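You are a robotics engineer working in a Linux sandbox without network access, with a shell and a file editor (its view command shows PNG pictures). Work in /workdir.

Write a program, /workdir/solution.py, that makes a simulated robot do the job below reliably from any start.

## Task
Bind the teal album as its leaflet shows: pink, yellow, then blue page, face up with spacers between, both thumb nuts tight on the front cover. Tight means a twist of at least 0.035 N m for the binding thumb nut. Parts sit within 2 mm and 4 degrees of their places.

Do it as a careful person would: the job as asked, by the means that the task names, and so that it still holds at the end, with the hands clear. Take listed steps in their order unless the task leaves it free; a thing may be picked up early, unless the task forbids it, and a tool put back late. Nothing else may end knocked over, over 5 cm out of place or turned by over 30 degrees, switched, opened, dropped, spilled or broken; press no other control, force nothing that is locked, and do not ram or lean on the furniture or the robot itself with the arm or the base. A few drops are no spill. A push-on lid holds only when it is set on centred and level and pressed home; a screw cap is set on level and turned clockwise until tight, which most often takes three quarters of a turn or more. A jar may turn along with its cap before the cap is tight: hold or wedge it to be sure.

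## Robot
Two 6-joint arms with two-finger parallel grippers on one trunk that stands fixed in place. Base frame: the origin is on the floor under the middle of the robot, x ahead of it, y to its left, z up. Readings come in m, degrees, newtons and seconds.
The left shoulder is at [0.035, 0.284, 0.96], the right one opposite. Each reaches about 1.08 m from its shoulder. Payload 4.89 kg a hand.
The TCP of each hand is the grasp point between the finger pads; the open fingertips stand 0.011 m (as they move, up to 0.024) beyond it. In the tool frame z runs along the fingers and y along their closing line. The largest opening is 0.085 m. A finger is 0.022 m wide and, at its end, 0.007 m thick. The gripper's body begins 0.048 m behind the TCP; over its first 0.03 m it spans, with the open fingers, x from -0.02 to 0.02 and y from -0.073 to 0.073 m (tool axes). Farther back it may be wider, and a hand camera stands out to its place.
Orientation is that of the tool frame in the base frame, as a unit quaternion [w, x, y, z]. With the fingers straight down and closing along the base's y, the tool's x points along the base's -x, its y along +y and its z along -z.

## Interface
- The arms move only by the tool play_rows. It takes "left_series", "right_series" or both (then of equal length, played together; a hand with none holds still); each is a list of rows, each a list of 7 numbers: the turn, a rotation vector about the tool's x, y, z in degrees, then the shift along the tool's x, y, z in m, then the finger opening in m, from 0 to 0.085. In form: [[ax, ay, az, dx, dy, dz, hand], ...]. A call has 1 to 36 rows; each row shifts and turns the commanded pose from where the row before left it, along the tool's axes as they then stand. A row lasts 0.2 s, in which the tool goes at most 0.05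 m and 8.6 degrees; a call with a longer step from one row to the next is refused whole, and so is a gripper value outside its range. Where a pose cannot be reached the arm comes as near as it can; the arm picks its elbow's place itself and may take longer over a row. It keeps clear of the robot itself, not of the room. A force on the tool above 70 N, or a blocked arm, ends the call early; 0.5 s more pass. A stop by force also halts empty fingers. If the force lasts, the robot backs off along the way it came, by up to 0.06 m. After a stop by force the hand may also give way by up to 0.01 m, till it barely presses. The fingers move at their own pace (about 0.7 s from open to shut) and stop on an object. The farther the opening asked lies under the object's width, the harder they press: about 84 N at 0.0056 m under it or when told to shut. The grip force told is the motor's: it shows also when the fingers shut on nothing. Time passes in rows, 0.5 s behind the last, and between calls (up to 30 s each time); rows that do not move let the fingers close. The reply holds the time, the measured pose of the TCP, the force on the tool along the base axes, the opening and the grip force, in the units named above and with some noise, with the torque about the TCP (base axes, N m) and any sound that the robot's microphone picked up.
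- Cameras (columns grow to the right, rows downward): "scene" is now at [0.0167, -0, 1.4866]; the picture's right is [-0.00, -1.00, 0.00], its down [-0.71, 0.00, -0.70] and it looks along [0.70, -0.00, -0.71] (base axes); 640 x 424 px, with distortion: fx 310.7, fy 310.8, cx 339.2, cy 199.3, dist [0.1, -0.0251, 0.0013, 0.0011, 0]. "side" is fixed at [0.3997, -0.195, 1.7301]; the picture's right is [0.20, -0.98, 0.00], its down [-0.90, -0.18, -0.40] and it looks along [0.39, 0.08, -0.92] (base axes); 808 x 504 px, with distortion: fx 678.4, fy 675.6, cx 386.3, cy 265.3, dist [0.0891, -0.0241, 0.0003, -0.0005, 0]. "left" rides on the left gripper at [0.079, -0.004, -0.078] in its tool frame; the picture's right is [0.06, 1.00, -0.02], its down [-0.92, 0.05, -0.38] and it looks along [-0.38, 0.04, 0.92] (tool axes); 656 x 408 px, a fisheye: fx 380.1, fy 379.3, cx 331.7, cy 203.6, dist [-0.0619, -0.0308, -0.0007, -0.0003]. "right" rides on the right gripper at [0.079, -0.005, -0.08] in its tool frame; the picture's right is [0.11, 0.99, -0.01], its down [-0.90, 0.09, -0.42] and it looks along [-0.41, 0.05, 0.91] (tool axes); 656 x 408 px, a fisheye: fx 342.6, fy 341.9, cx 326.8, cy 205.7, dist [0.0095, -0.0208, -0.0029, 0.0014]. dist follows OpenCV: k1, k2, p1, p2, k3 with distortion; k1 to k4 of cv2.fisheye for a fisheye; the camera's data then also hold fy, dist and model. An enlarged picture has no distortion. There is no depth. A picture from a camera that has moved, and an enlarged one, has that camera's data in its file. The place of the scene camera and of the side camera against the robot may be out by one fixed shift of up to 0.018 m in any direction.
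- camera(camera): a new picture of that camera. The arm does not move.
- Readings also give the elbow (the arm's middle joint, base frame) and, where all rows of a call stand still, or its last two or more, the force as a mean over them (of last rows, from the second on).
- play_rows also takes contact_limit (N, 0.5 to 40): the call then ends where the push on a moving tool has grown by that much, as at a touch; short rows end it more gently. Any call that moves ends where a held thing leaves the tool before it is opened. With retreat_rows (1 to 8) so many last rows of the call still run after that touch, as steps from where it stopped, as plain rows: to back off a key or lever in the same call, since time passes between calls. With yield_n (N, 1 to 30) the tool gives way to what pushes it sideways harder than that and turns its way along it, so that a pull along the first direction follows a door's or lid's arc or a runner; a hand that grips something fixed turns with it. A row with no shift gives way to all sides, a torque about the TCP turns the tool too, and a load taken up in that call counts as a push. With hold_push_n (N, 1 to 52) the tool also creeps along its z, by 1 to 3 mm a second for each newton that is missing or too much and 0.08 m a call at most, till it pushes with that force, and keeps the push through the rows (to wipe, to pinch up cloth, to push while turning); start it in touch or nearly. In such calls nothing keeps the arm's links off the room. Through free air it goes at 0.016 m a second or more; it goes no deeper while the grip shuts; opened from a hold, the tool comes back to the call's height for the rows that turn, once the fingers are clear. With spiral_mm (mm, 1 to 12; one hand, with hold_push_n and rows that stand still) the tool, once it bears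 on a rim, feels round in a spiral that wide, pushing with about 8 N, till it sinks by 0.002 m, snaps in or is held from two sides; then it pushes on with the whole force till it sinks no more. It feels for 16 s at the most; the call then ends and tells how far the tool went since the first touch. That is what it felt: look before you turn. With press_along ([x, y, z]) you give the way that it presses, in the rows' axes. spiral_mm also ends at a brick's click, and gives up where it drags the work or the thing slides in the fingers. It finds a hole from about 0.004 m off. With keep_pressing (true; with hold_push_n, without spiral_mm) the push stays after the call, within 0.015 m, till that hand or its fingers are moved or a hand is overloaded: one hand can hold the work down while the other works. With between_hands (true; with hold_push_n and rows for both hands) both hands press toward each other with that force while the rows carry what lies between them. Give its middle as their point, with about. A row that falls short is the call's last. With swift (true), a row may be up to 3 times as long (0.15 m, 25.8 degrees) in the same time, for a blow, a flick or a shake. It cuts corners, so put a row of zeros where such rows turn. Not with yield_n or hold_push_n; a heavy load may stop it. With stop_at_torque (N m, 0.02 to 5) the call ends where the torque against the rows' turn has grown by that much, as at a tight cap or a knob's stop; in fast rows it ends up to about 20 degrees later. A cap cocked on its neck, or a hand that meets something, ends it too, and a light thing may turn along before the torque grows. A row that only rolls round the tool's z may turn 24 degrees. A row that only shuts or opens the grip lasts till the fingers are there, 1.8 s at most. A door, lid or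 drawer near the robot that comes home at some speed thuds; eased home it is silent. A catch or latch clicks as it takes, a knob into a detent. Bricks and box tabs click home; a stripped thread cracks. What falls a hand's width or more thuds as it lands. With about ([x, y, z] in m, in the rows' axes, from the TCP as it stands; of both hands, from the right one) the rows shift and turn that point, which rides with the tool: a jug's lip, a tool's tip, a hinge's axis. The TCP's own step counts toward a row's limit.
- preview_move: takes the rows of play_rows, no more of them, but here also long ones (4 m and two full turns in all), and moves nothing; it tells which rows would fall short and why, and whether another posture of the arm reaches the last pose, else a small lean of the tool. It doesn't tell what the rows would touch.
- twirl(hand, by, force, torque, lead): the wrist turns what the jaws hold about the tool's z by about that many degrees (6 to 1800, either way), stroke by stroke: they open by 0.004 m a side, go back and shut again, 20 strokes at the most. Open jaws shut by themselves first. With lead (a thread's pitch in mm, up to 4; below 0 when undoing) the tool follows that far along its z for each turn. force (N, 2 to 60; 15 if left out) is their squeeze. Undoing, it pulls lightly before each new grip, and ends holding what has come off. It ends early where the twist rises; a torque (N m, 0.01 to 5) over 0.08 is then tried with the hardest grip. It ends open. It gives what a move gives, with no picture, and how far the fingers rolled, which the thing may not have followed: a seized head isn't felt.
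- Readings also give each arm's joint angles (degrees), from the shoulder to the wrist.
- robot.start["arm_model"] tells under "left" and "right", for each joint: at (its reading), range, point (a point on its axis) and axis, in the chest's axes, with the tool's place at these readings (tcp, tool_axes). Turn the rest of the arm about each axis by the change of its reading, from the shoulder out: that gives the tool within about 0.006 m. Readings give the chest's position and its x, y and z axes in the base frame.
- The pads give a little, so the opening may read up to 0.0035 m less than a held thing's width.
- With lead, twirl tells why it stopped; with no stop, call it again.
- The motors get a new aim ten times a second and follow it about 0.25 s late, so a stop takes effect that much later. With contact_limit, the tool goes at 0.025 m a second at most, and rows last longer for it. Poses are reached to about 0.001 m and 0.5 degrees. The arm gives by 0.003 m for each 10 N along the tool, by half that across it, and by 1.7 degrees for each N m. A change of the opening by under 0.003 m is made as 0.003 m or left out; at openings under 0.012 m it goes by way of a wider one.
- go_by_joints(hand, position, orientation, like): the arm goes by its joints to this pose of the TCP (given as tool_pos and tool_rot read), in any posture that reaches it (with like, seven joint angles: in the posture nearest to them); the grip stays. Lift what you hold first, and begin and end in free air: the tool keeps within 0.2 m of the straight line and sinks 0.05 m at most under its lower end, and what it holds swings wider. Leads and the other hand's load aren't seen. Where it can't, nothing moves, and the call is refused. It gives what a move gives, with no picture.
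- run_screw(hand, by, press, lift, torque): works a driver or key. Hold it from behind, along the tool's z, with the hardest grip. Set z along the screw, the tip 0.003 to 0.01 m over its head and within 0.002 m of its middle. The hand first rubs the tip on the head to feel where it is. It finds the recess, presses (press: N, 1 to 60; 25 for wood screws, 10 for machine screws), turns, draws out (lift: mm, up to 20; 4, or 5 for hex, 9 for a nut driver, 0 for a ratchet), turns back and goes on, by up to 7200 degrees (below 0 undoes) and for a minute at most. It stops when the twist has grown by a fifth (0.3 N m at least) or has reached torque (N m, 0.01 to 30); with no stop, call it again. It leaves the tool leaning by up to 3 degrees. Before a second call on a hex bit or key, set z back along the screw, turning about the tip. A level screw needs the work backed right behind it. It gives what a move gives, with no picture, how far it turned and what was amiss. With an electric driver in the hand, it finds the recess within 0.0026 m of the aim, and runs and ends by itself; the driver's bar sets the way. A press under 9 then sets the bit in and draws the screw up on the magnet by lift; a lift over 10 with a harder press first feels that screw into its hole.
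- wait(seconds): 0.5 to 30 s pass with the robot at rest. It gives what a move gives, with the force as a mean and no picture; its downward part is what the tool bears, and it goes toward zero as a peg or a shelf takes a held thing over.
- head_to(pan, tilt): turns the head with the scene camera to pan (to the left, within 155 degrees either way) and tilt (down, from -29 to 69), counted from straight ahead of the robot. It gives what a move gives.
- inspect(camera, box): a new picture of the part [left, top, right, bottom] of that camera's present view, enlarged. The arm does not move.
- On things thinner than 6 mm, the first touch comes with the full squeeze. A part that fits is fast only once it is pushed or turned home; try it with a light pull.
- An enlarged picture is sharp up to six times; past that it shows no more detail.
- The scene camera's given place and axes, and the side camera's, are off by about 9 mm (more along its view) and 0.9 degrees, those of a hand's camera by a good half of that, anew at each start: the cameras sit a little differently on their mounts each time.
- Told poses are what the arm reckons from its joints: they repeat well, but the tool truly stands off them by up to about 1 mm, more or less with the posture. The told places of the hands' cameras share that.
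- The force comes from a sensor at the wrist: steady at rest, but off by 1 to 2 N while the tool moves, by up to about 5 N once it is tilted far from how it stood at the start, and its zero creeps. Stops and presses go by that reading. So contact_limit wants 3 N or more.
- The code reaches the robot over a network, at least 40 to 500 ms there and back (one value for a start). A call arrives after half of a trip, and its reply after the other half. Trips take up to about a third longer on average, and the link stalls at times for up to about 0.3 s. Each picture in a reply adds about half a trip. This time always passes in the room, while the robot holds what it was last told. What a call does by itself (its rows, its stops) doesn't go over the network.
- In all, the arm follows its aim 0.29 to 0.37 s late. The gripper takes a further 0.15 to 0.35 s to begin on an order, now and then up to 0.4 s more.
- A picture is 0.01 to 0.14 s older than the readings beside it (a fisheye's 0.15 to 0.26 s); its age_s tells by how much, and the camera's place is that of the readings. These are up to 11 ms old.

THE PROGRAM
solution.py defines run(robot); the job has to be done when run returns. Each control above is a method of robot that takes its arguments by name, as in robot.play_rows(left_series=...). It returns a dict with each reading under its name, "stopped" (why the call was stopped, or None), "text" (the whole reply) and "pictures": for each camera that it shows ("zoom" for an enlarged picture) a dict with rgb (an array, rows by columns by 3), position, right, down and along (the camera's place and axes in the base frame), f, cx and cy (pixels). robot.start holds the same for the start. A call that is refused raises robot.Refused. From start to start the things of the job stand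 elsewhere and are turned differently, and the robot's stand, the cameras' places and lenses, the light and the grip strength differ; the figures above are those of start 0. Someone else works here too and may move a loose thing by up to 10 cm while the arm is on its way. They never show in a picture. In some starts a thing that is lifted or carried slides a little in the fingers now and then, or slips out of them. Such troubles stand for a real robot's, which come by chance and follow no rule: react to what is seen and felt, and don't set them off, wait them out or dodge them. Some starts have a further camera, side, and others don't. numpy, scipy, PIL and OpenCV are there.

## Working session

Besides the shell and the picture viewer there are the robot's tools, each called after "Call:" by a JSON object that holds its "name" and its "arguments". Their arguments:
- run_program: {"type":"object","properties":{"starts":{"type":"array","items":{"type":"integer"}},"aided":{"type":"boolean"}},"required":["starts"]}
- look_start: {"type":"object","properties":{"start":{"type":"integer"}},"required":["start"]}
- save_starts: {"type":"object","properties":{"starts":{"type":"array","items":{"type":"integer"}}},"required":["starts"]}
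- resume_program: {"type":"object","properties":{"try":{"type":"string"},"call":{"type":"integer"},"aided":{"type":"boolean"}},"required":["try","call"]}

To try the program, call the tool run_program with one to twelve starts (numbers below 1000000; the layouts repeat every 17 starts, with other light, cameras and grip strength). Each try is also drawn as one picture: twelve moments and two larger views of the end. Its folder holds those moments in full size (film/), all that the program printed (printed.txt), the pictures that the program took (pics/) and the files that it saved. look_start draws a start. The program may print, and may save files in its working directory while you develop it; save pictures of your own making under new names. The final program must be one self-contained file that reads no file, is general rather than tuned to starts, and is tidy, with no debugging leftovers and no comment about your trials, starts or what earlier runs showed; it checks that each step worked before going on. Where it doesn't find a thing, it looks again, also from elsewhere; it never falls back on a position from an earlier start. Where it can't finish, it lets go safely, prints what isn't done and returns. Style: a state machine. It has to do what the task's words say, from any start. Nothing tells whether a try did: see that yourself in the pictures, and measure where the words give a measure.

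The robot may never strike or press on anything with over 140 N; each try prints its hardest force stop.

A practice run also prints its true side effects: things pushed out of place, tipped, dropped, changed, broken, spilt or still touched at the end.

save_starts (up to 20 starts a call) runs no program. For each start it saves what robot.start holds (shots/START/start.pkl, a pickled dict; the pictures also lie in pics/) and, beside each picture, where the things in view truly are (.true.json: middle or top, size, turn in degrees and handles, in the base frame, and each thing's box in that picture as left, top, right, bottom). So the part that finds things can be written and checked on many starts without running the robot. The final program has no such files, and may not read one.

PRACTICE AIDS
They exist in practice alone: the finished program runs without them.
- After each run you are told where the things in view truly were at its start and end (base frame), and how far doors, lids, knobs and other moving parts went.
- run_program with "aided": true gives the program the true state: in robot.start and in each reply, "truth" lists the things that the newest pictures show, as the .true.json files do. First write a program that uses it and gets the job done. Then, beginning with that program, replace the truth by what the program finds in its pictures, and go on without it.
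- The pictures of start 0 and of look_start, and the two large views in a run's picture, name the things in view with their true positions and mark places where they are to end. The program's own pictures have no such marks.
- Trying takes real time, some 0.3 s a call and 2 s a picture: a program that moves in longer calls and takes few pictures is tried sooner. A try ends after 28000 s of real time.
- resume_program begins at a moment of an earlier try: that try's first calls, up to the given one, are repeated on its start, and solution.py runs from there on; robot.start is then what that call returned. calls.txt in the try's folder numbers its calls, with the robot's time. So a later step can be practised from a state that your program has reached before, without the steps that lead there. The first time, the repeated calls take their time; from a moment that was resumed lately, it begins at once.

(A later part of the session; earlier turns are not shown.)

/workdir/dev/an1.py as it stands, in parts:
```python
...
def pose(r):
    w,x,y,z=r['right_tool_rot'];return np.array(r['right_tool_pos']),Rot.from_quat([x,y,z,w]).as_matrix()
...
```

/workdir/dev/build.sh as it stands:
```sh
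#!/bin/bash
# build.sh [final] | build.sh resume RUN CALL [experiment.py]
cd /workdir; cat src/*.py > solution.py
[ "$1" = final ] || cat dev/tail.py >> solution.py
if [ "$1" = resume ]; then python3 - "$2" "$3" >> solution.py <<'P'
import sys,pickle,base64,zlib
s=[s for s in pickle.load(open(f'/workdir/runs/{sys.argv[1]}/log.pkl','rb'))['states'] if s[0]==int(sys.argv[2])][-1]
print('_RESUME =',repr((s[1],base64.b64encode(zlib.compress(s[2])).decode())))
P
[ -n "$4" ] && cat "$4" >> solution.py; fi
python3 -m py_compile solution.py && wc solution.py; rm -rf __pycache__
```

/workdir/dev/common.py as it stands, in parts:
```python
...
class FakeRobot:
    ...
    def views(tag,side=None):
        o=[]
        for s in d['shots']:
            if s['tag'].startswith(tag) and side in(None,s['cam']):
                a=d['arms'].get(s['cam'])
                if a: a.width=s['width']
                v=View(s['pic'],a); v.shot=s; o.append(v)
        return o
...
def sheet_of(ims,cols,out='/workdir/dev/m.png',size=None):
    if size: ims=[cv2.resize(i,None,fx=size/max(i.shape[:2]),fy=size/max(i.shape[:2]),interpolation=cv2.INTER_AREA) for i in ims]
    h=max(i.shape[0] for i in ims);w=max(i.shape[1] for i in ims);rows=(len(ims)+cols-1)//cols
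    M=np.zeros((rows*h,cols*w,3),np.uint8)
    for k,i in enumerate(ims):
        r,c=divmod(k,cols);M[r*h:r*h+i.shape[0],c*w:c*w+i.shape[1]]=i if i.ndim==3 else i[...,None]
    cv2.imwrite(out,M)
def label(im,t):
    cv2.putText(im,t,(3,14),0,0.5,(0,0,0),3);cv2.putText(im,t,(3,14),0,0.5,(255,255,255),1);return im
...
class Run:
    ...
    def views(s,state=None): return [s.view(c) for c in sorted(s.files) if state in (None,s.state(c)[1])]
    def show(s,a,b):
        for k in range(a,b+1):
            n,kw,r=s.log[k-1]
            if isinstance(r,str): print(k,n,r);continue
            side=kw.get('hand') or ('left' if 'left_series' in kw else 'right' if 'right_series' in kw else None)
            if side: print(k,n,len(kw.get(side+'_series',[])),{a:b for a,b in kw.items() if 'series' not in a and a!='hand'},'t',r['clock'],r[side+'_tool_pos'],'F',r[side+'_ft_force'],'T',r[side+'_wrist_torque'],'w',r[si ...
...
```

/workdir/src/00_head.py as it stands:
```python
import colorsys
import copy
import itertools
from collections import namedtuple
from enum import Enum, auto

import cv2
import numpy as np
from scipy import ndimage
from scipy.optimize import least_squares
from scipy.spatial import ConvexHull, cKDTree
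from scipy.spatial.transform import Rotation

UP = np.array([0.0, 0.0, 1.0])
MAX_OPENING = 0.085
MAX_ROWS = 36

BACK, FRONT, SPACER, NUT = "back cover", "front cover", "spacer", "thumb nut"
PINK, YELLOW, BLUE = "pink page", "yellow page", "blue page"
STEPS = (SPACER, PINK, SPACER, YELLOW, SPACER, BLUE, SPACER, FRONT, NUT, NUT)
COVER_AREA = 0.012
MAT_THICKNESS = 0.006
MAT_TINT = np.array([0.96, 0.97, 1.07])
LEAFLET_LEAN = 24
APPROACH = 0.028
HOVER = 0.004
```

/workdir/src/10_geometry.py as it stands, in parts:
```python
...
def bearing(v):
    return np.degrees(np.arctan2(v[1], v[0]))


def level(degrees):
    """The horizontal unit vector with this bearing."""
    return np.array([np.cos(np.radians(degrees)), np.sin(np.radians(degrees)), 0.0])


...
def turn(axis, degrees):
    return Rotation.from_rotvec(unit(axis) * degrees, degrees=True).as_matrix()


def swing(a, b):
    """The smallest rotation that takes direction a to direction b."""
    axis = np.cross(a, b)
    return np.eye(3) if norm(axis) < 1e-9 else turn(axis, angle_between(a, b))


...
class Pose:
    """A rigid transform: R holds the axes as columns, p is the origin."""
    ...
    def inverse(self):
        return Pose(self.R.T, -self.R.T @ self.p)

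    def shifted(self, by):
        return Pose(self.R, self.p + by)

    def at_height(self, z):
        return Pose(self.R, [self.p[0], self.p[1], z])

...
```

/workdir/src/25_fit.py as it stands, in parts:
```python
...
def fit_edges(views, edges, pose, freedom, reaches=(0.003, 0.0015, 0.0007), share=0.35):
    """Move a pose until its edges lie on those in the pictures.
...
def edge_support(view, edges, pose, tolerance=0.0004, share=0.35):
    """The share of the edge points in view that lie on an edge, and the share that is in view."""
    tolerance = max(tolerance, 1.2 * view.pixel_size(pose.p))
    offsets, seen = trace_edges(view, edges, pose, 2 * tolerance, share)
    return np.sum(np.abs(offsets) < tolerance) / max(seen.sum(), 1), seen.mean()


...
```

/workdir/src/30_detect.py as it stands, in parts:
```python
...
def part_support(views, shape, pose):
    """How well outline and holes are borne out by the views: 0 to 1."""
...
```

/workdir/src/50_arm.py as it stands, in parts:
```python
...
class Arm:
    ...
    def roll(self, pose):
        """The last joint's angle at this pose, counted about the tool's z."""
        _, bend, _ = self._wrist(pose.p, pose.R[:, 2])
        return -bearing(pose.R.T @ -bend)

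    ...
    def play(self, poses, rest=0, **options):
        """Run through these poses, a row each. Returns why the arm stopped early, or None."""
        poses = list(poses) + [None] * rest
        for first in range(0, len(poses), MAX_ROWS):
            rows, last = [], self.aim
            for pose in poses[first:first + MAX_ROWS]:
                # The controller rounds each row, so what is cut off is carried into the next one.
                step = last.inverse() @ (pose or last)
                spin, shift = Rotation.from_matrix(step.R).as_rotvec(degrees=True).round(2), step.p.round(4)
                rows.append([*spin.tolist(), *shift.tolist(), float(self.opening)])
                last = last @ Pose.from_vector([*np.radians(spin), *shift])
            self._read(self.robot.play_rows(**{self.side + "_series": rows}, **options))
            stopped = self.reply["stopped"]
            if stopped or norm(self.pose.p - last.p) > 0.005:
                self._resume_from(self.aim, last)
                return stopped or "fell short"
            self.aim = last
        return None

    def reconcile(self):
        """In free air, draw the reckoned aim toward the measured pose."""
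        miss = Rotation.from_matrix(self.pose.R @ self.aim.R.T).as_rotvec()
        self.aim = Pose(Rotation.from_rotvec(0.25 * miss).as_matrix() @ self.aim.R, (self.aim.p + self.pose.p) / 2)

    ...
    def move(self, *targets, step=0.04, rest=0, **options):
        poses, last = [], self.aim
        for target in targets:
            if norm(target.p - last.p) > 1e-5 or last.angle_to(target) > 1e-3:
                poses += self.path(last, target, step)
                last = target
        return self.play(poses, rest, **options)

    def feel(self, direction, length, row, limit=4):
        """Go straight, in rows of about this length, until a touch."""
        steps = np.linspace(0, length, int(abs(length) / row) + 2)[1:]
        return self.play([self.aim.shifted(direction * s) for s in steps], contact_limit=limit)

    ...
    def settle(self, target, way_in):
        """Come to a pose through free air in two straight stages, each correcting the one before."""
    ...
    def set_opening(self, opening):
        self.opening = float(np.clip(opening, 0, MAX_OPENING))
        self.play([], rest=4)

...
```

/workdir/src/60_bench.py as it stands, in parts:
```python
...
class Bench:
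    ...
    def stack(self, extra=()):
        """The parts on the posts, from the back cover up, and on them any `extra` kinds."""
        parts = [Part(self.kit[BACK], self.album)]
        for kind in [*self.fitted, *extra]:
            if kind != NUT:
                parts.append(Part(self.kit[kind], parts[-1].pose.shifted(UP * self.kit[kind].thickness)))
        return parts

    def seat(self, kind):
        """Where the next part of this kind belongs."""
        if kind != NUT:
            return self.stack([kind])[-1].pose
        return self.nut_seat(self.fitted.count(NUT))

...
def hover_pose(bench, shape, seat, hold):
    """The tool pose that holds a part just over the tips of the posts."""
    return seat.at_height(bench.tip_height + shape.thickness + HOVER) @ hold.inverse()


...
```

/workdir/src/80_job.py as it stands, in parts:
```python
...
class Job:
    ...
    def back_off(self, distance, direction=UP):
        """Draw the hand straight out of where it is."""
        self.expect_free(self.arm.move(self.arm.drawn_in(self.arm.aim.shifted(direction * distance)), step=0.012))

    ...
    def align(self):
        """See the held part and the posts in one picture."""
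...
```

View /workdir/dev/m.png

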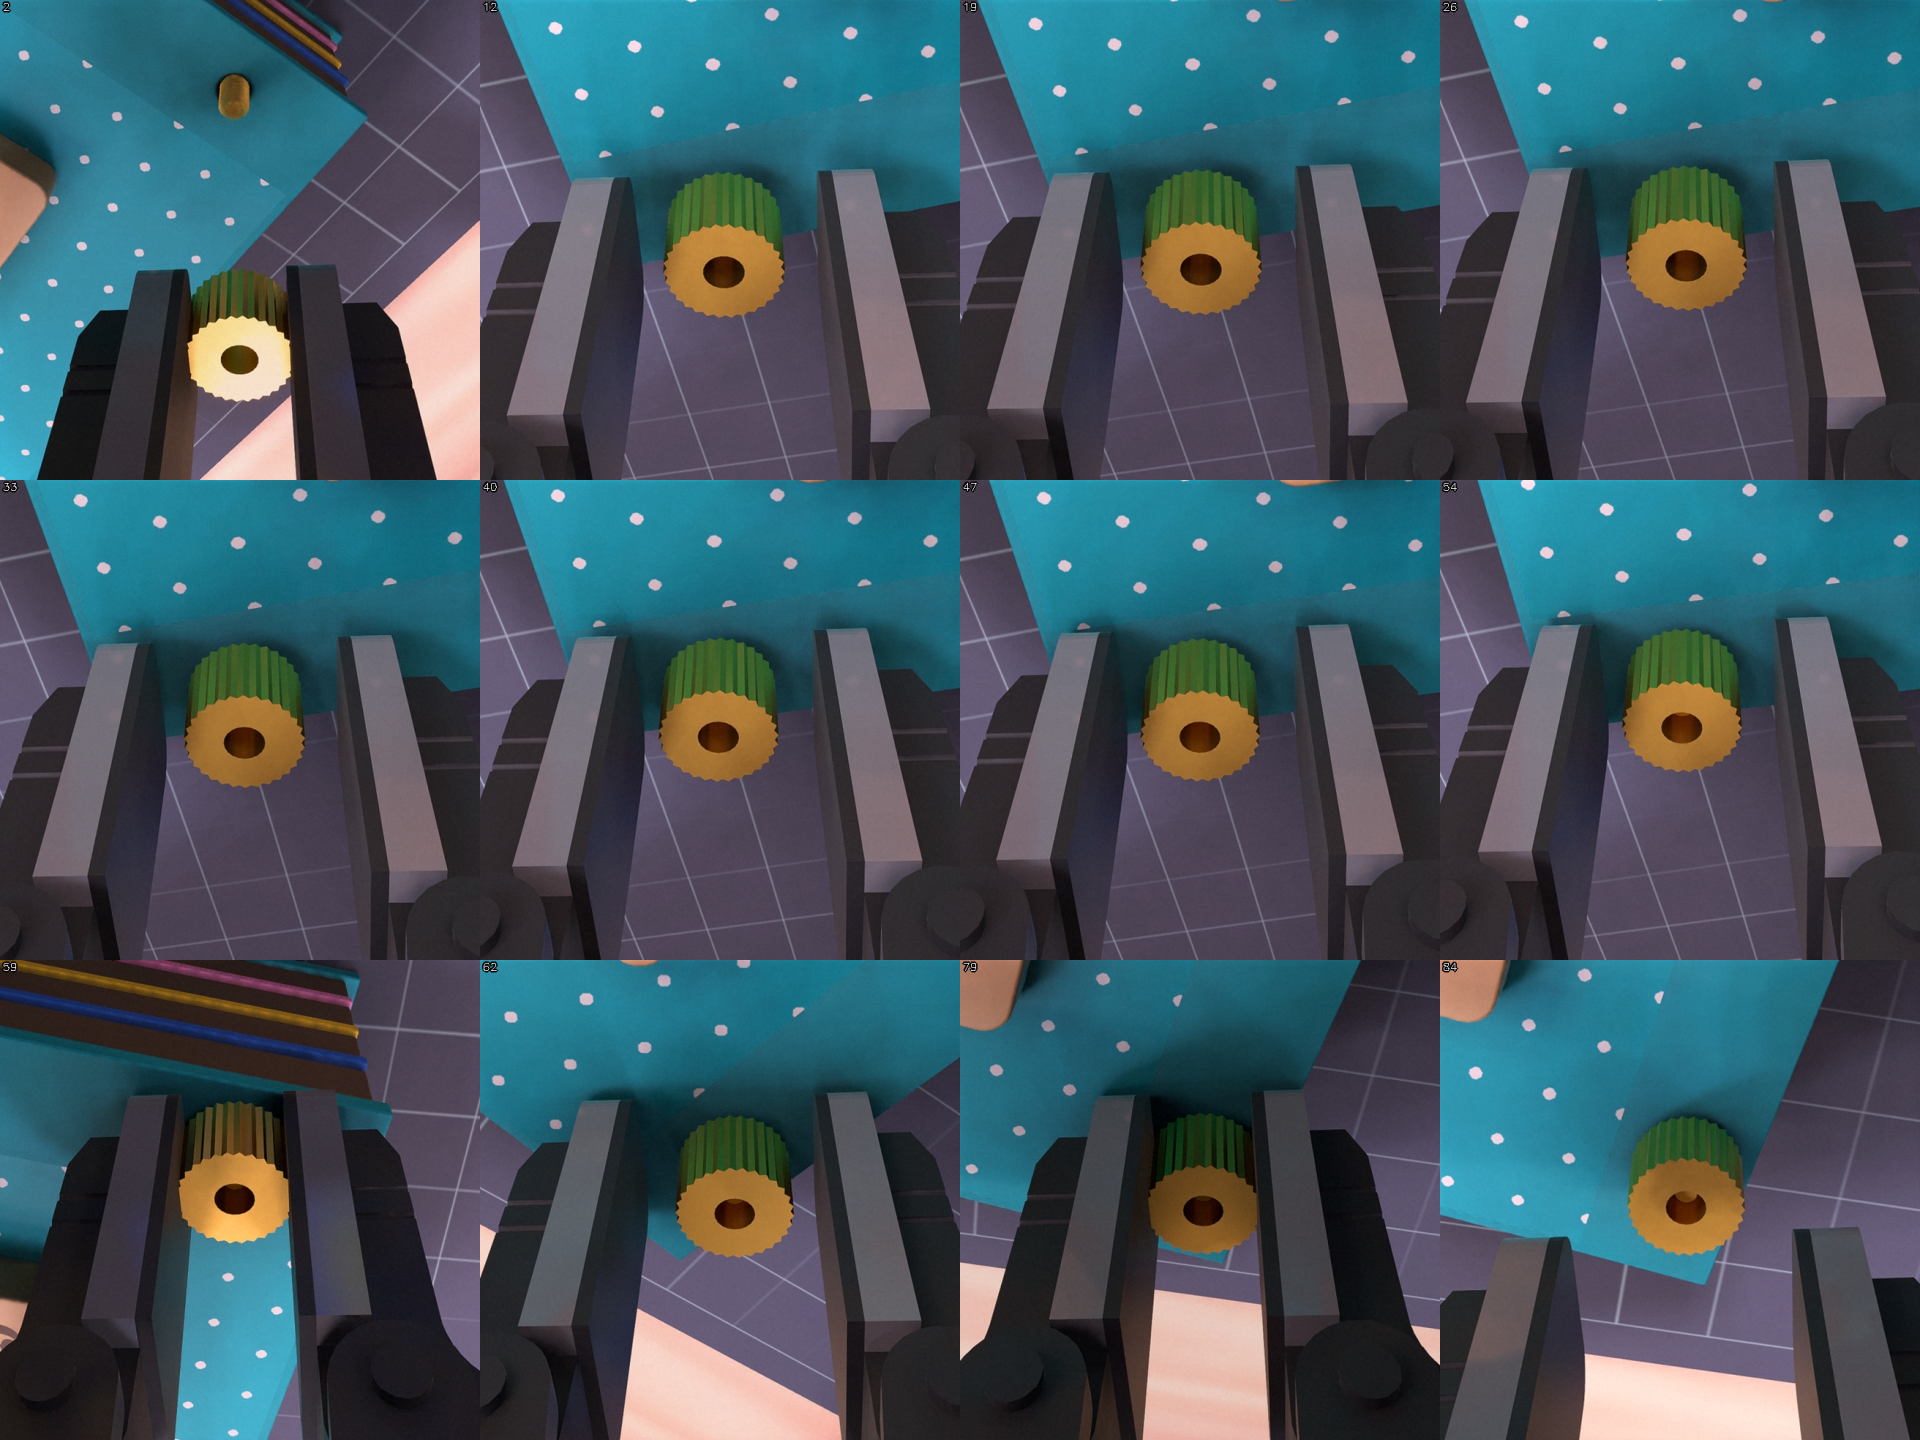

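```bash
cd /workdir/dev && cat > nut.py <<'E'
from common import *
r=Run(sys.argv[1])
if not r.states: r.states=[(0,'SCREW',[s for s in Run('015_start19').states if s[1]=='SCREW'][0][2])]
cover=None
for v in r.views('SCREW'):
    j=v.job;b=j.bench;kit=b.kit
    cover=cover or b.stack()[-1].pose
    cover=fit_edges([v],kit[FRONT].outline,cover,(0.01,5,0.004,0.00001),(0.004,0.002,0.001,0.0005))
    nut=fit_edges([v],kit[NUT].edges,v.tool@j.hold if v.tool.p[2]<b.tip_height+0.03 else cover@Pose(None,kit[FRONT].holes[1]+UP*kit[NUT].thickness),(0.1,0.1,0.003,0.003),(0.003,0.002,0.001,0.0005))
    c=cover.inverse();n=c(nut.p);cam=c(v.pose.p);ax=kit[FRONT].holes[1]
    d=n-cam;t=(ax-cam)[:2]@d[:2]/(d[:2]@d[:2]);q=cam+t*d
    print(v.call,'yaw %.1f'%cover.yaw,(cover(ax)*1e3).round(1),np.round(edge_support(v,kit[FRONT].outline,cover),2),'nut',((n-ax-UP*kit[NUT].thickness)*1e3).round(1),'on axis',((q-ax-UP*kit[NUT].thickness)*1e3).round(1),'in tool',(v.tool.inverse()(cover(q))*1e3).round(1),round(part_support([v],kit[NUT],nut),2))
E
python3 nut.py 016_start19
```

```text
2 yaw -39.0 [652.7 182.2 793. ] [0.92 0.18] nut [-1.6 -0.9 -0.4] on axis [-0.1  0.1 -4.3] in tool [24.2  0.2 44.5] 0.35
12 yaw -38.0 [651.8 181.8 793. ] [0.69 0.12] nut [-1.   0.6  4.1] on axis [0.1 0.3 5.4] in tool [ 0.7 -0.1 15.1] 1.0
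19 yaw -40.0 [652.7 182.1 793. ] [0.7  0.13] nut [-1.5  0.5  3.1] on axis [0.  0.1 4.8] in tool [ 0.9 -0.3 14.3] 1.0
26 yaw -40.3 [652.3 182.1 793. ] [0.72 0.12] nut [-1.4  0.2  2.6] on axis [-0.  -0.1  4.1] in tool [ 0.6  0.5 14.3] 1.0
33 yaw -40.3 [652.5 181.6 793. ] [0.77 0.12] nut [-1.5  0.4  1.9] on axis [0.  0.  3.5] in tool [ 1.  -0.1 13.6] 1.0
40 yaw -41.7 [653.3 181.9 793. ] [0.77 0.12] nut [-2.   0.3  0.8] on axis [-0.  -0.1  2.9] in tool [ 1.3 -0.5 12.7] 1.0
47 yaw -42.1 [652.6 182.3 793. ] [0.65 0.12] nut [-1.5  0.6  0.6] on axis [0.  0.2 2.3] in tool [ 0.9 -0.6 12.3] 1.0
54 yaw -43.9 [653.3 181.1 793. ] [0.76 0.12] nut [-2.2  0.2 -0.1] on axis [-0.  -0.1  2.2] in tool [ 1.8 -0.3 11.6] 1.0
59 yaw -44.3 [653.9 180.2 793. ] [0.35 0.08] nut [-2.6  0.1 -0.4] on axis [-0.1  0.5 -3.1] in tool [-2.8 -0.1 16.6] 1.0
62 yaw -43.6 [654.1 176.3 793. ] [0.46 0.12] nut [-5.8  3.5 -3.1] on axis [-1.7 -1.4  3.9] in tool [5.6 0.1 9.6] 0.12
79 yaw -44.1 [658.  173.5 793. ] [0.24 0.12] nut [-10.5   2.5  -3.4] on axis [-9.4 -2.2  1.9] in tool [ 4.6  0.8 11.5] 0.17
84 yaw -46.1 [661.4 171.3 793. ] [0.46 0.13] nut [-0.6  0.2 -0.1] on axis [-0.5 -0.   0.2] in tool [  5.1 -13.1  42.9] 0.23
```

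```bash
cd /workdir && cat > dev/x2.py <<'E'
def _x(job):
    np.set_printoptions(suppress=True)
    arm,bench,shape=job.arm,job.bench,job.shape
    def rel(): 
        p=arm.pose@job.hold
        return np.r_[(p.p-job.seat.p)*1e3,arm.roll(arm.pose),p.tilt].round(1)
    def say(t): print(t,rel(),arm.force,arm.torque,arm.width,arm.reply[arm.side+'_grip_force'],arm.reply['clock'],[l for l in arm.reply['text'].split('\n') if not l.startswith(('left','right','chest','head','clock','stopped'))])
    job.align()
    job.hold=Pose(swing(job.hold.R[:,2],-UP)@job.hold.R,job.hold.p)
    hover = hover_pose(bench, shape, job.seat, job.hold)
    arm.settle(hover,-UP*0.006); say('h')
    arm.feel(-UP,0.014,0.0008,limit=3); say('f')
    z=job.seat.p[2]-shape.thickness+0.0045+0.0238
    def spin(by,row,rest=0,**kw):
        n=int(abs(by)/row)+1
        return arm.play([arm.aim@Pose(turn(UP,by*k/n)) for k in range(1,n+1)],rest,**kw)
    look=lambda: arm.look(job.seat.p,0.06)
    for k in range(13):
        arm.move(arm.aim.shifted(-UP*0.0055),rest=2); say('p')
        st=spin(150-arm.roll(arm.aim),8.4,stop_at_torque=0.06); say('s')
        if st: break
        arm.move(arm.aim.at_height(arm.pose.p[2])); arm.set_opening(0.023); arm.move(arm.aim.at_height(z))
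        spin(-140-arm.roll(arm.aim),23,3); look(); arm.set_opening(0)
    arm.aim=arm.pose
    arm.play([],rest=4);say('r')
    arm.set_opening(0.023); say('o');arm.move(arm.aim.at_height(z))
    spin(-140-arm.roll(arm.aim),23,3); look(); arm.set_opening(0); say('c')
    arm.move(arm.aim.shifted(-UP*0.008),step=0.003,rest=3); say('p')
    for k in range(12):
        spin(3,8,rest=3*(k%2)); say('t')
    arm.move(arm.aim.shifted(UP*0.008),rest=3); say('p');arm.set_opening(0.023);spin(-140-arm.roll(arm.aim),23,3);look();job.back_off(0.05);arm.play([],rest=3);look()
_EXPERIMENT=_x
E
dev/build.sh resume 015_start19 279 dev/x2.py
```

```text
  1743   9734 123046 solution.py
```

Call:
{"name": "resume_program", "arguments": {"try": "015_start19", "call": 279}}

```text
start 19: the program ran to its end; ended at 670 s after 42 calls; force stops 0; side effects: none; picture: runs/017_start19/film.png
truly, at the start (base frame, m): spacer strip middle [0.381, 0.309, 0.753], turned -128.0 degrees; pink album page middle [0.832, 0.047, 0.756], turned -37.0 degrees; spacer strip middle [0.436, 0.42, 0.75], turned -87.0 degrees; yellow album page middle [0.485, 0.179, 0.756], turned -40.0 degrees; spacer strip middle [0.824, -0.173, 0.755], turned -125.0 degrees; blue album page middle [0.562, 0.272, 0.756], turned -43.0 degrees; spacer strip middle [0.876, -0.158, 0.753], turned -125.0 degrees; album front cover middle [0.743, -0.04, 0.757], turned 139.0 degrees; binding thumb nut middle [0.561, 0.056, 0.757], turned -69.0 degrees; binding thumb nut middle [0.607, 0.005, 0.757], turned 86.0 degrees; album leaflet middle [0.853, 0.327, 0.879], turned -42.0 degrees; album parts board middle [0.659, 0.113, 0.749], turned -40.0 degrees; album back cover middle [0.675, 0.129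, 0.776], turned -40.0 degrees; phrase stamp leaflet middle [1.077, 0.427, 0.879], turned -40.0 degrees
truly, at the end (base frame, m): spacer strip middle [0.636, 0.163, 0.767], turned -42.0 degrees; pink album page middle [0.673, 0.13, 0.766], turned -42.0 degrees; spacer strip middle [0.636, 0.164, 0.758], turned -43.0 degrees; yellow album page middle [0.673, 0.13, 0.776], turned -42.0 degrees; spacer strip middle [0.636, 0.163, 0.777], turned -42.0 degrees; blue album page middle [0.673, 0.13, 0.785], turned -42.0 degrees; spacer strip middle [0.636, 0.164, 0.786], turned -42.0 degrees; album front cover middle [0.674, 0.128, 0.795], turned -43.0 degrees; binding thumb nut middle [0.654, 0.182, 0.802], turned 7.0 degrees; binding thumb nut middle [0.607, 0.005, 0.757], turned 86.0 degrees; album back cover middle [0.675, 0.128, 0.776], turned -42.0 degrees; album parts board middle [0.659, 0.113, 0.749], turned -40.0 degrees; album leaflet middle [0.853, 0.327, 0.879], turned -42.0 degrees
truly, parts that move: pink pizza box right side turns from 90 (shut) to 0 (open) degrees: -0 at the start, -0 to -0 on the way, -0 at the end; pink pizza box right front ear turns from 90 (shut) to 0 (open) degrees: -0 at the start, -0 to -0 on the way, -0 at the end
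```

```bash
cd /workdir && cat runs/017_start19/notes.txt; cd dev; python3 nut.py 017_start19
```

```text
   > h [ -0.   -0.4  12.  -10.9   0.3] [-0.12 -0.12  0.09] [ 0.01 -0.02  0.03] 0.0143 35.6 608.9 []
   #6 play_rows stopped: stopped in row 13 (left hand): the force on the tool changed by as much as was asked; the commanded pose now lies on the row's line, as far along as the tool got
   > f [ -0.1  -0.1   4.8 -11.    0.2] [-0.1 -0.3  1.1] [-0.01  0.    0.06] 0.0143 35.8 612.2 []
   > p [  0.1  -0.2   4.6 -11.    0.2] [-2.65  0.87 11.35] [0.02 0.05 0.04] 0.0143 35.5 613.5 []
   > s [ -0.3  -0.6   4.5 149.6   0.5] [ 0.4 -0.7 11.1] [-0.03 -0.01  0.03] 0.0143 35.2 618.3 []
   > p [  -0.9    0.3   -2.6 -139.8    0.2] [-2.92  1.23 12.94] [-0.03  0.01  0.02] 0.0143 36.0 630.0 []
   #16 play_rows stopped: stopped in row 15 (left hand): the torque grew by the amount asked; the commanded pose is now the measured one
   > s [  0.8  -0.3  -3.  -30.4   0.3] [-1.1  0.4  1.9] [0.04 0.04 0.  ] 0.0143 35.5 635.6 []
   > r [  1.   -0.4  -3.  -30.4   0.3] [-0.75  0.09  1.31] [0.03 0.02 0.04] 0.0143 35.7 637.1 []
   > o [  1.   -0.4  -3.  -30.4   0.3] [-0.19 -0.18  0.59] [-0.02 -0.02  0.03] 0.0232 0.1 639.1 []
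   > c [   0.7    0.1    2.3 -140.2    0.3] [-0.75 -0.32  0.31] [ 0.01 -0.08  0.01] 0.0148 35.6 644.5 []
   > p [   1.2    0.1    2.  -140.2    0.4] [-4.19  1.17 17.75] [-0.03  0.05  0.03] 0.0148 36.1 646.5 []
   > t [   1.4    0.1    2.  -137.4    0.4] [-2.9  2.1 17. ] [ 0.   -0.06  0.04] 0.0148 35.9 647.4 []
   > t [   1.6   -0.3    2.  -134.4    0.7] [-1.91  1.65 17.42] [0.01 0.01 0.02] 0.0148 35.6 649.0 []
   > t [   1.8   -0.2    2.  -131.1    0.6] [-0.7 -0.6 16.7] [0.05 0.01 0.02] 0.0148 35.7 649.9 []
   > t [   1.7   -0.1    2.3 -128.1    0.5] [-0.96 -0.49 17.01] [-0.05 -0.08  0.02] 0.0148 36.0 651.4 []
   > t [   1.7   -0.1    2.2 -125.3    0.7] [-2.1  1.5 17. ] [0.08 0.   0.01] 0.0148 35.4 652.4 []
   > t [   1.9   -0.1    2.2 -122.1    0.7] [-0.86 -0.29 16.75] [-0.04  0.    0.03] 0.0148 35.5 653.9 []
   > t [   2.     0.     2.2 -119.4    0.5] [-1.2 -0.3 17.2] [-0.08 -0.03  0.02] 0.0148 36.1 654.9 []
   > t [   2.1    0.1    2.2 -116.2    0.8] [-1.21 -0.39 16.99] [-0.01  0.03  0.02] 0.0148 36.0 656.4 []
   > t [   2.2   -0.     2.2 -113.3    0.7] [-1.6  1.7 17.1] [0.05 0.01 0.04] 0.0148 35.8 657.4 []
   > t [   2.2   -0.     2.1 -110.2    0.8] [-0.06  0.08 16.79] [-0.07 -0.01  0.01] 0.0148 35.7 658.9 []
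   > t [   2.2    0.     2.1 -107.2    0.9] [ 1.8 -0.3 16. ] [0.03 0.01 0.02] 0.0148 35.9 659.8 []
   > t [   2.2    0.1    2.1 -104.4    0.8] [-0.7  -0.92 17.13] [ 0.11 -0.04  0.03] 0.0148 36.5 661.4 []
   > p [   0.5    0.     2.1 -104.3    0.5] [-0.29  0.3   0.81] [ 0.04 -0.08  0.03] 0.0148 36.1 662.9 []
2 yaw -39.0 [652.8 182.2 793. ] [0.92 0.18] nut [-1.6 -0.9 -0.4] on axis [-0.1  0.2 -4.4] in tool [24.2  0.3 44.5] 0.41
13 yaw -38.3 [652.6 181.8 793. ] [0.85 0.26] nut [-2.7  1.2 -2.5] on axis [0.1 0.4 0.7] in tool [ 1.4 -0.7 12.6] 0.23
21 yaw -37.8 [652.5 180.6 793. ] [0.81 0.27] nut [-1.4  0.9  3.7] on axis [0.1 0.5 5.4] in tool [ 0.4  1.3 12.7] 1.0
39 yaw -42.5 [653.6 181.6 793. ] [0.84 0.27] nut [-1.5  0.3  3.7] on axis [0.  0.  5.3] in tool [ 0.5 -0.1 12.7] 1.0
42 yaw -42.5 [653.7 181.9 793. ] [0.91 0.35] nut [-0.2  0.3  0. ] on axis [0.1 0.3 0.5] in tool [-0.1 -0.2 67.6] 0.18
```

```bash
cd /workdir/dev && python3 - <<'E'
from common import *
r=Run('017_start19');r.show(7,23)
sheet_of([label(cv2.imread(r.files[c]),str(c)) for c in sorted(r.files)[1:]],4,size=480)
E
```

```text
7 play_rows 3 {} t 613.5 [0.652, 0.182, 0.8237] F [-2.5, 0.6, 11.5] T [0.02, 0.05, 0.04] w 0.0143 35.5 
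8 play_rows 20 {'stop_at_torque': 0.06} t 618.3 [0.6524, 0.1821, 0.8236] F [0.4, -0.7, 11.1] T [-0.03, -0.01, 0.03] w 0.0143 35.2 
9 play_rows 1 {} t 619.2 [0.6523, 0.1822, 0.8236] F [0.3, -0.9, 10.5] T [-0.01, -0.05, 0.05] w 0.0143 35.8 
10 play_rows 4 {} t 621.6 [0.6522, 0.1821, 0.8238] F [-0.2, -0.1, 0.0] T [0.0, -0.03, 0.03] w 0.0235 0.0 
11 play_rows 1 {} t 622.5 [0.652, 0.182, 0.8164] F [-0.7, 0.1, 0.8] T [-0.01, -0.08, 0.02] w 0.0235 0.1 
12 play_rows 16 {} t 626.4 [0.6516, 0.1824, 0.8165] F [-0.3, 0.3, 0.0] T [-0.07, -0.04, 0.03] w 0.0235 0.1 
14 play_rows 4 {} t 628.6 [0.6516, 0.1824, 0.8167] F [0.0, -0.1, 0.6] T [0.05, -0.08, 0.02] w 0.0143 36.0 
15 play_rows 3 {} t 630.0 [0.6519, 0.1824, 0.8165] F [-2.5, 1.2, 12.9] T [-0.03, 0.01, 0.02] w 0.0143 36.0 
16 play_rows 35 {'stop_at_torque': 0.06} t 635.6 [0.6528, 0.1819, 0.8161] F [-1.1, 0.4, 1.9] T [0.04, 0.04, 0.0] w 0.0143 35.5 stopped in row 15 (left hand): the torque grew by the amount
17 play_rows 4 {} t 637.1 [0.653, 0.1818, 0.8161] F [-0.8, 0.0, 1.0] T [0.03, 0.02, 0.04] w 0.0143 35.7 
18 play_rows 4 {} t 639.1 [0.653, 0.1818, 0.8161] F [-0.2, 0.0, 0.5] T [-0.02, -0.02, 0.03] w 0.0232 0.1 
19 play_rows 1 {} t 640.0 [0.653, 0.182, 0.8216] F [-0.1, -0.2, -0.4] T [0.02, -0.01, 0.01] w 0.0232 0.0 
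20 play_rows 8 {} t 642.3 [0.6534, 0.1821, 0.8214] F [-0.8, -0.2, 0.3] T [0.01, -0.12, 0.04] w 0.0232 0.0 
22 play_rows 4 {} t 644.5 [0.6534, 0.1821, 0.8214] F [-0.7, -0.3, 0.3] T [0.01, -0.08, 0.01] w 0.0148 35.6 
23 play_rows 6 {} t 646.5 [0.6539, 0.1822, 0.8211] F [-3.6, 1.1, 17.6] T [-0.03, 0.05, 0.03] w 0.0148 36.1 
```

View /workdir/dev/m.png

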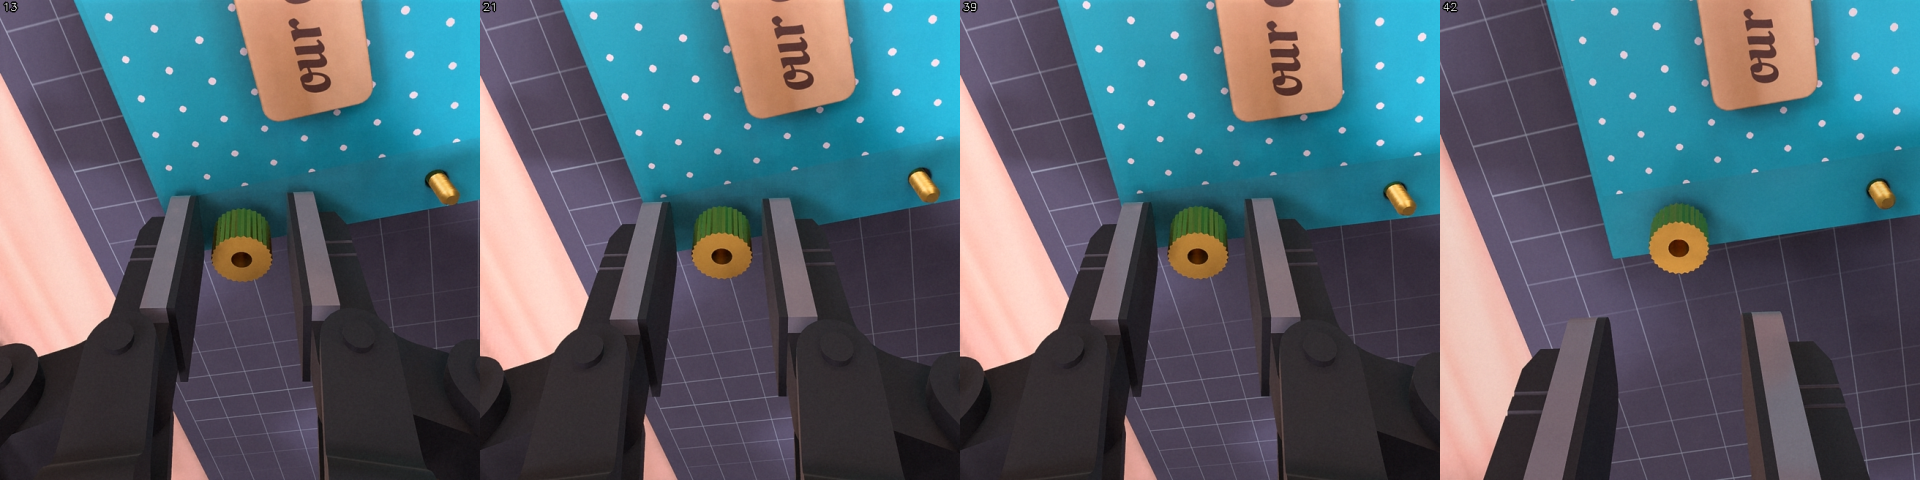

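```bash
cd /workdir && sed -i 's/if stopped or norm(self.pose.p - last.p) > 0.005:/if stopped or norm(self.pose.p - last.p) > 0.005 + GIVE * norm(self.force):/' src/50_arm.py && echo 'GIVE = 0.00045' >> src/00_head.py && cat > dev/x2.py <<'E'
def _x(job):
    np.set_printoptions(suppress=True)
    arm,bench,shape=job.arm,job.bench,job.shape
    def rel(): 
        p=arm.pose@job.hold
        return np.r_[(p.p-job.seat.p)*1e3,arm.roll(arm.pose),p.tilt].round(1)
    def say(t): print(t,rel(),arm.force,arm.torque,arm.width,arm.reply['clock'],*[l for l in arm.reply['text'].split('\n') if not l.startswith(('left','right','chest','head','clock','stopped'))])
    job.align()
    job.hold=Pose(swing(job.hold.R[:,2],-UP)@job.hold.R,job.hold.p)
    hover = hover_pose(bench, shape, job.seat, job.hold)
    arm.settle(hover,-UP*0.006); say('h')
    arm.feel(-UP,0.014,0.0008,limit=3); say('f')
    z=job.seat.p[2]-shape.thickness+0.0045+0.0238
    down=-UP+0.17*level(bearing(arm.base-job.seat.p))
    def spin(by,row,rest=0,**kw):
        n=int(abs(by)/row)+1
        return arm.play([arm.aim@Pose(turn(UP,by*k/n)) for k in range(1,n+1)],rest,**kw)
    look=lambda: arm.look(job.seat.p,0.06)
    for k in range(13):
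        arm.move(arm.aim.shifted(down*0.005),rest=2); say('p')
        st=spin(150-arm.roll(arm.aim),8.4,stop_at_torque=0.03); say('s')
        if st and k>6: break
        if not st: arm.move(arm.aim.shifted(-down*0.0045))
        arm.set_opening(0.023); arm.move(arm.aim.at_height(z))
        spin(-140-arm.roll(arm.aim),23,3); arm.reconcile(); look(); arm.set_opening(0)
    arm.aim=arm.pose
    arm.play([],rest=4);say('r')
    for depth in (0.005,0.008):
        arm.set_opening(0.023); arm.move(arm.aim.at_height(z))
        spin(-140-arm.roll(arm.aim),23,3); arm.reconcile(); look(); arm.set_opening(0); say('c')
        arm.move(arm.aim.shifted(down*depth),step=0.003,rest=3); say('p')
        for k in range(6):
            spin(1.5,8,rest=3*(k%2)); say('t')
        arm.move(arm.aim.shifted(-down*depth),rest=3); say('p')
    arm.set_opening(0.023);spin(-140-arm.roll(arm.aim),23,3);look();job.back_off(0.05);arm.play([],rest=3);look()
_EXPERIMENT=_x
E
dev/build.sh resume 015_start19 279 dev/x2.py
```

```text
  1748   9754 123221 solution.py
```

Call:
{"name": "resume_program", "arguments": {"try": "015_start19", "call": 279}}

```text
start 19: the program ran to its end; ended at 823 s after 105 calls; force stops 0; side effects: none; picture: runs/018_start19/film.png
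truly, at the start (base frame, m): spacer strip middle [0.381, 0.309, 0.753], turned -128.0 degrees; pink album page middle [0.832, 0.047, 0.756], turned -37.0 degrees; spacer strip middle [0.436, 0.42, 0.75], turned -87.0 degrees; yellow album page middle [0.485, 0.179, 0.756], turned -40.0 degrees; spacer strip middle [0.824, -0.173, 0.755], turned -125.0 degrees; blue album page middle [0.562, 0.272, 0.756], turned -43.0 degrees; spacer strip middle [0.876, -0.158, 0.753], turned -125.0 degrees; album front cover middle [0.743, -0.04, 0.757], turned 139.0 degrees; binding thumb nut middle [0.561, 0.056, 0.757], turned -69.0 degrees; binding thumb nut middle [0.607, 0.005, 0.757], turned 86.0 degrees; album leaflet middle [0.853, 0.327, 0.879], turned -42.0 degrees; album parts board middle [0.659, 0.113, 0.749], turned -40.0 degrees; album back cover middle [0.675, 0.129, 0.776], turned -40.0 degrees; phrase stamp leaflet middle [1.077, 0.427, 0.879], turned -40.0 degrees
truly, at the end (base frame, m): spacer strip middle [0.635, 0.164, 0.767], turned -38.0 degrees; pink album page middle [0.674, 0.133, 0.766], turned -38.0 degrees; spacer strip middle [0.635, 0.164, 0.758], turned -38.0 degrees; yellow album page middle [0.674, 0.133, 0.776], turned -38.0 degrees; spacer strip middle [0.635, 0.164, 0.777], turned -38.0 degrees; blue album page middle [0.674, 0.133, 0.785], turned -39.0 degrees; spacer strip middle [0.635, 0.164, 0.786], turned -39.0 degrees; album front cover middle [0.676, 0.131, 0.795], turned -39.0 degrees; binding thumb nut middle [0.651, 0.183, 0.798], turned -141.0 degrees; binding thumb nut middle [0.607, 0.005, 0.757], turned 86.0 degrees; album back cover middle [0.676, 0.131, 0.776], turned -39.0 degrees; album parts board middle [0.659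, 0.113, 0.749], turned -40.0 degrees; album leaflet middle [0.853, 0.327, 0.879], turned -42.0 degrees
truly, parts that move: pink pizza box right side turns from 90 (shut) to 0 (open) degrees: -0 at the start, -0 to -0 on the way, -0 at the end; pink pizza box right front ear turns from 90 (shut) to 0 (open) degrees: -0 at the start, -0 to -0 on the way, -0 at the end
```

```bash
cd /workdir && cat runs/018_start19/notes.txt; cd dev; python3 nut.py 018_start19
```

```text
   > h [ -0.3   0.6  12.1 -10.9   0.2] [ 0.01 -0.59  0.24] [0.08 0.01 0.04] 0.0143 608.9
   #6 play_rows stopped: stopped in row 13 (left hand): the force on the tool changed by as much as was asked; the commanded pose now lies on the row's line, as far along as the tool got
   > f [ -0.4   0.6   4.8 -10.9   0.3] [-0.1  0.   0.7] [-0.02  0.    0.04] 0.0143 612.3
   > p [ -0.4   0.5   4.6 -11.    0.3] [-0.29  1.39 10.62] [-0.02  0.04  0.04] 0.0143 613.6
   > s [ -1.   -0.2   4.5 150.1   0.4] [ 0.8 -1.2 10.9] [ 0.03 -0.07  0.02] 0.0143 618.9
   > p [  -1.2    0.5    2.2 -140.     0.1] [ 0.54 -0.82  9.63] [-0.02  0.06  0.03] 0.0148 630.2
   > s [ -1.4  -0.1   1.4 150.1   0.3] [0.4 1.1 8.2] [-0.01  0.    0.03] 0.0148 638.3
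   > p [  -1.3    0.6    1.5 -139.9    0.3] [-1.4  -1.11  8.38] [-0.02 -0.02  0.01] 0.0148 649.7
   > s [ -1.3   0.1   0.8 149.8   0.2] [-1.  -1.3  8.4] [-0.09  0.04  0.02] 0.0148 659.4
   > p [  -1.3    0.5    2.2 -139.9    0.4] [-1.78 -0.9  10.3 ] [-0.09  0.01  0.02] 0.0143 670.7
   > s [ -1.4   0.1   1.6 149.9   0.4] [ 0.1 -1.6  8.1] [ 0.05 -0.13  0.03] 0.0143 679.2
   > p [  -1.7    0.5    2.1 -140.     0.1] [-2.63  1.11 10.75] [-0.02  0.01  0.  ] 0.0148 690.5
   > s [ -1.6   0.2   1.5 150.    0.3] [ 1.7 -0.6  8.4] [-0.06 -0.08  0.02] 0.0148 703.5
   > p [  -1.5    0.7    1.7 -139.6    0.3] [-1.51 -1.15 10.16] [-0.02  0.03  0.02] 0.0148 714.6
   > s [ -1.6   0.    1.1 149.8   0.2] [1.  0.  8.1] [-0.15  0.    0.04] 0.0148 724.3
   > p [  -1.6    0.5    2.  -140.     0.4] [-1.72 -0.96 10.46] [-0.08  0.04  0.03] 0.0143 735.8
   > s [ -1.7   0.2   1.3 149.8   0.3] [0.3 1.3 8.7] [-0.02 -0.03  0.03] 0.0143 743.7
   > p [  -1.6    0.8    1.9 -139.8    0.2] [-1.63 -1.13 10.39] [-0.04  0.03  0.02] 0.0148 755.2
   > s [ -1.6   0.4   1.4 149.9   0.2] [-1.6 -1.5  8.8] [-0.05 -0.14  0.03] 0.0148 764.9
   > p [  -1.8    1.     2.1 -140.1    0.3] [-0.14 -0.8   9.79] [-0.03 -0.07  0.02] 0.0148 776.6
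   #72 play_rows stopped: stopped in row 9 (left hand): the torque grew by the amount asked; the commanded pose is now the measured one
   > s [ -1.3   1.2   1.9 -77.7   0.3] [-0.4  0.6  1.4] [0.02 0.04 0.  ] 0.0148 779.3
   > r [ -1.3   1.2   1.9 -77.5   0.3] [-0.27  0.17  0.43] [0.03 0.02 0.03] 0.0148 780.9
   > c [  -1.8    1.     1.9 -139.6    0.5] [-0.08  0.1  -0.03] [-0.05 -0.02  0.02] 0.0148 788.1
   > p [  -1.6    0.9    1.7 -139.6    0.6] [-2.46  1.   10.79] [-0.02  0.07  0.03] 0.0148 789.8
   > t [  -1.5    1.     1.7 -138.2    0.8] [ 0.  -0.7 10.1] [-0.06  0.02  0.05] 0.0148 790.7
   > t [  -1.4    1.2    1.7 -136.6    0.7] [ 0.21 -0.77 10.21] [ 0.02 -0.06  0.06] 0.0148 792.3
   > t [  -1.4    1.2    1.6 -135.5    0.6] [-0.2  1.  10.4] [-0.02  0.03  0.14] 0.0148 793.2
   > t [  -1.4    1.4    1.6 -134.1    0.5] [ 0.44 -0.85 10.1 ] [ 0.   -0.06  0.09] 0.0148 794.8
   > t [  -1.3    1.2    1.5 -132.3    0.6] [ 0.3  1.4 10.1] [-0.03 -0.02  0.11] 0.0148 795.8
   > t [  -1.3    1.3    1.5 -130.9    0.9] [ 0.32 -0.58  7.61] [-0.04  0.    0.1 ] 0.0143 797.3
   > p [  -1.3    1.3    1.6 -130.8    0.7] [0.06 0.09 0.26] [ 0.   -0.06  0.05] 0.0143 798.9
   > c [  -1.4    1.1    2.6 -139.4    0.6] [-0.57 -0.34 -0.23] [ 0.06 -0.08  0.02] 0.0148 805.5
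   > p [  -1.3    1.3    2.3 -139.5    0.7] [-1.6  -0.76 16.34] [-0.06 -0.02  0.01] 0.0148 807.4
   > t [  -1.2    1.3    2.2 -138.5    0.9] [ 0.   0.4 15.8] [-0.11 -0.11  0.11] 0.0148 808.4
   > t [  -1.2    1.4    2.1 -136.8    1. ] [ 0.33  0.34 15.87] [-0.02 -0.09  0.11] 0.0148 809.9
   > t [  -1.3    1.4    2.  -135.7    0.6] [-0.4  2.1 16.3] [-0.02 -0.12  0.12] 0.0148 810.9
   > t [  -1.     1.4    1.8 -134.     0.7] [-1.14 -0.55 16.5 ] [ 0.   -0.04  0.08] 0.0148 812.4
   > t [  -1.     1.4    1.6 -132.4    0.9] [ 0.3  0.1 16. ] [-0.07 -0.07  0.09] 0.0148 813.3
   > t [  -1.2    1.5    1.4 -130.9    0.9] [ 0.85  0.12 13.28] [-0.02 -0.07  0.09] 0.0148 814.9
   > p [  -1.8    1.3    1.7 -130.7    0.6] [ 0.17 -0.01  0.22] [ 0.03 -0.1   0.04] 0.0148 816.4
2 yaw -39.0 [652.8 182.2 793. ] [0.92 0.18] nut [-1.4 -0.7 -0.9] on axis [-0.1  0.2 -4.4] in tool [24.2  0.3 44.5] 0.43
13 yaw -38.2 [651.2 182.1 793. ] [0.84 0.26] nut [-1.   0.7  3.9] on axis [0.1 0.4 5.1] in tool [ 0.2  0.1 13.3] 1.0
21 yaw -38.1 [651.4 182.3 793. ] [0.82 0.26] nut [-1.1  0.7  3.2] on axis [0.1 0.4 4.5] in tool [ 0.2  0.1 13.1] 1.0
29 yaw -38.0 [651.5 182.3 793. ] [0.88 0.26] nut [-0.8  0.6  2.9] on axis [0.1 0.3 3.9] in tool [ 0.1 -0.2 14.4] 1.0
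37 yaw -37.9 [651.6 182.2 793. ] [0.88 0.27] nut [-0.8  0.4  2.3] on axis [0.  0.1 3.3] in tool [ 0.5  0.1 14.8] 1.0
45 yaw -37.7 [651.5 182.6 793. ] [0.82 0.27] nut [-0.7  0.3  1.8] on axis [0.  0.1 2.7] in tool [ 0.2 -0.2 15.2] 1.0
53 yaw -37.5 [651.3 182.6 793. ] [0.86 0.27] nut [-0.6  0.2  1.3] on axis [0.  0.  2.1] in tool [ 0.  -0.1 16. ] 1.0
61 yaw -37.4 [651.2 182.4 793. ] [0.86 0.27] nut [-0.5  0.2  0.9] on axis [0.  0.1 1.5] in tool [ 0.2  0.1 16.5] 1.0
69 yaw -37.3 [651.3 182.7 793. ] [0.89 0.27] nut [-0.5  0.2  0.4] on axis [0.  0.1 0.9] in tool [ 0.3  0.  17.2] 1.0
77 yaw -36.6 [651.2 182.8 793. ] [0.86 0.27] nut [-0.4  0.2  0.2] on axis [0.  0.1 0.7] in tool [ 0.3  0.  17. ] 1.0
90 yaw -37.7 [651.7 183.5 793. ] [0.86 0.27] nut [-0.1 -0.   0.7] on axis [-0.  -0.   0.7] in tool [ 0.1 -0.  17.9] 1.0
102 yaw -38.5 [651.1 183.3 793. ] [0.86 0.27] nut [-0.2 -0.1  0.5] on axis [-0.  -0.1  0.7] in tool [ 0.2  0.1 17. ] 1.0
105 yaw -38.4 [651.1 183.4 793. ] [0.91 0.37] nut [-0.2 -0.1  0.2] on axis [-0.  -0.1  0.6] in tool [-0.6  0.7 67.4] 0.94
```

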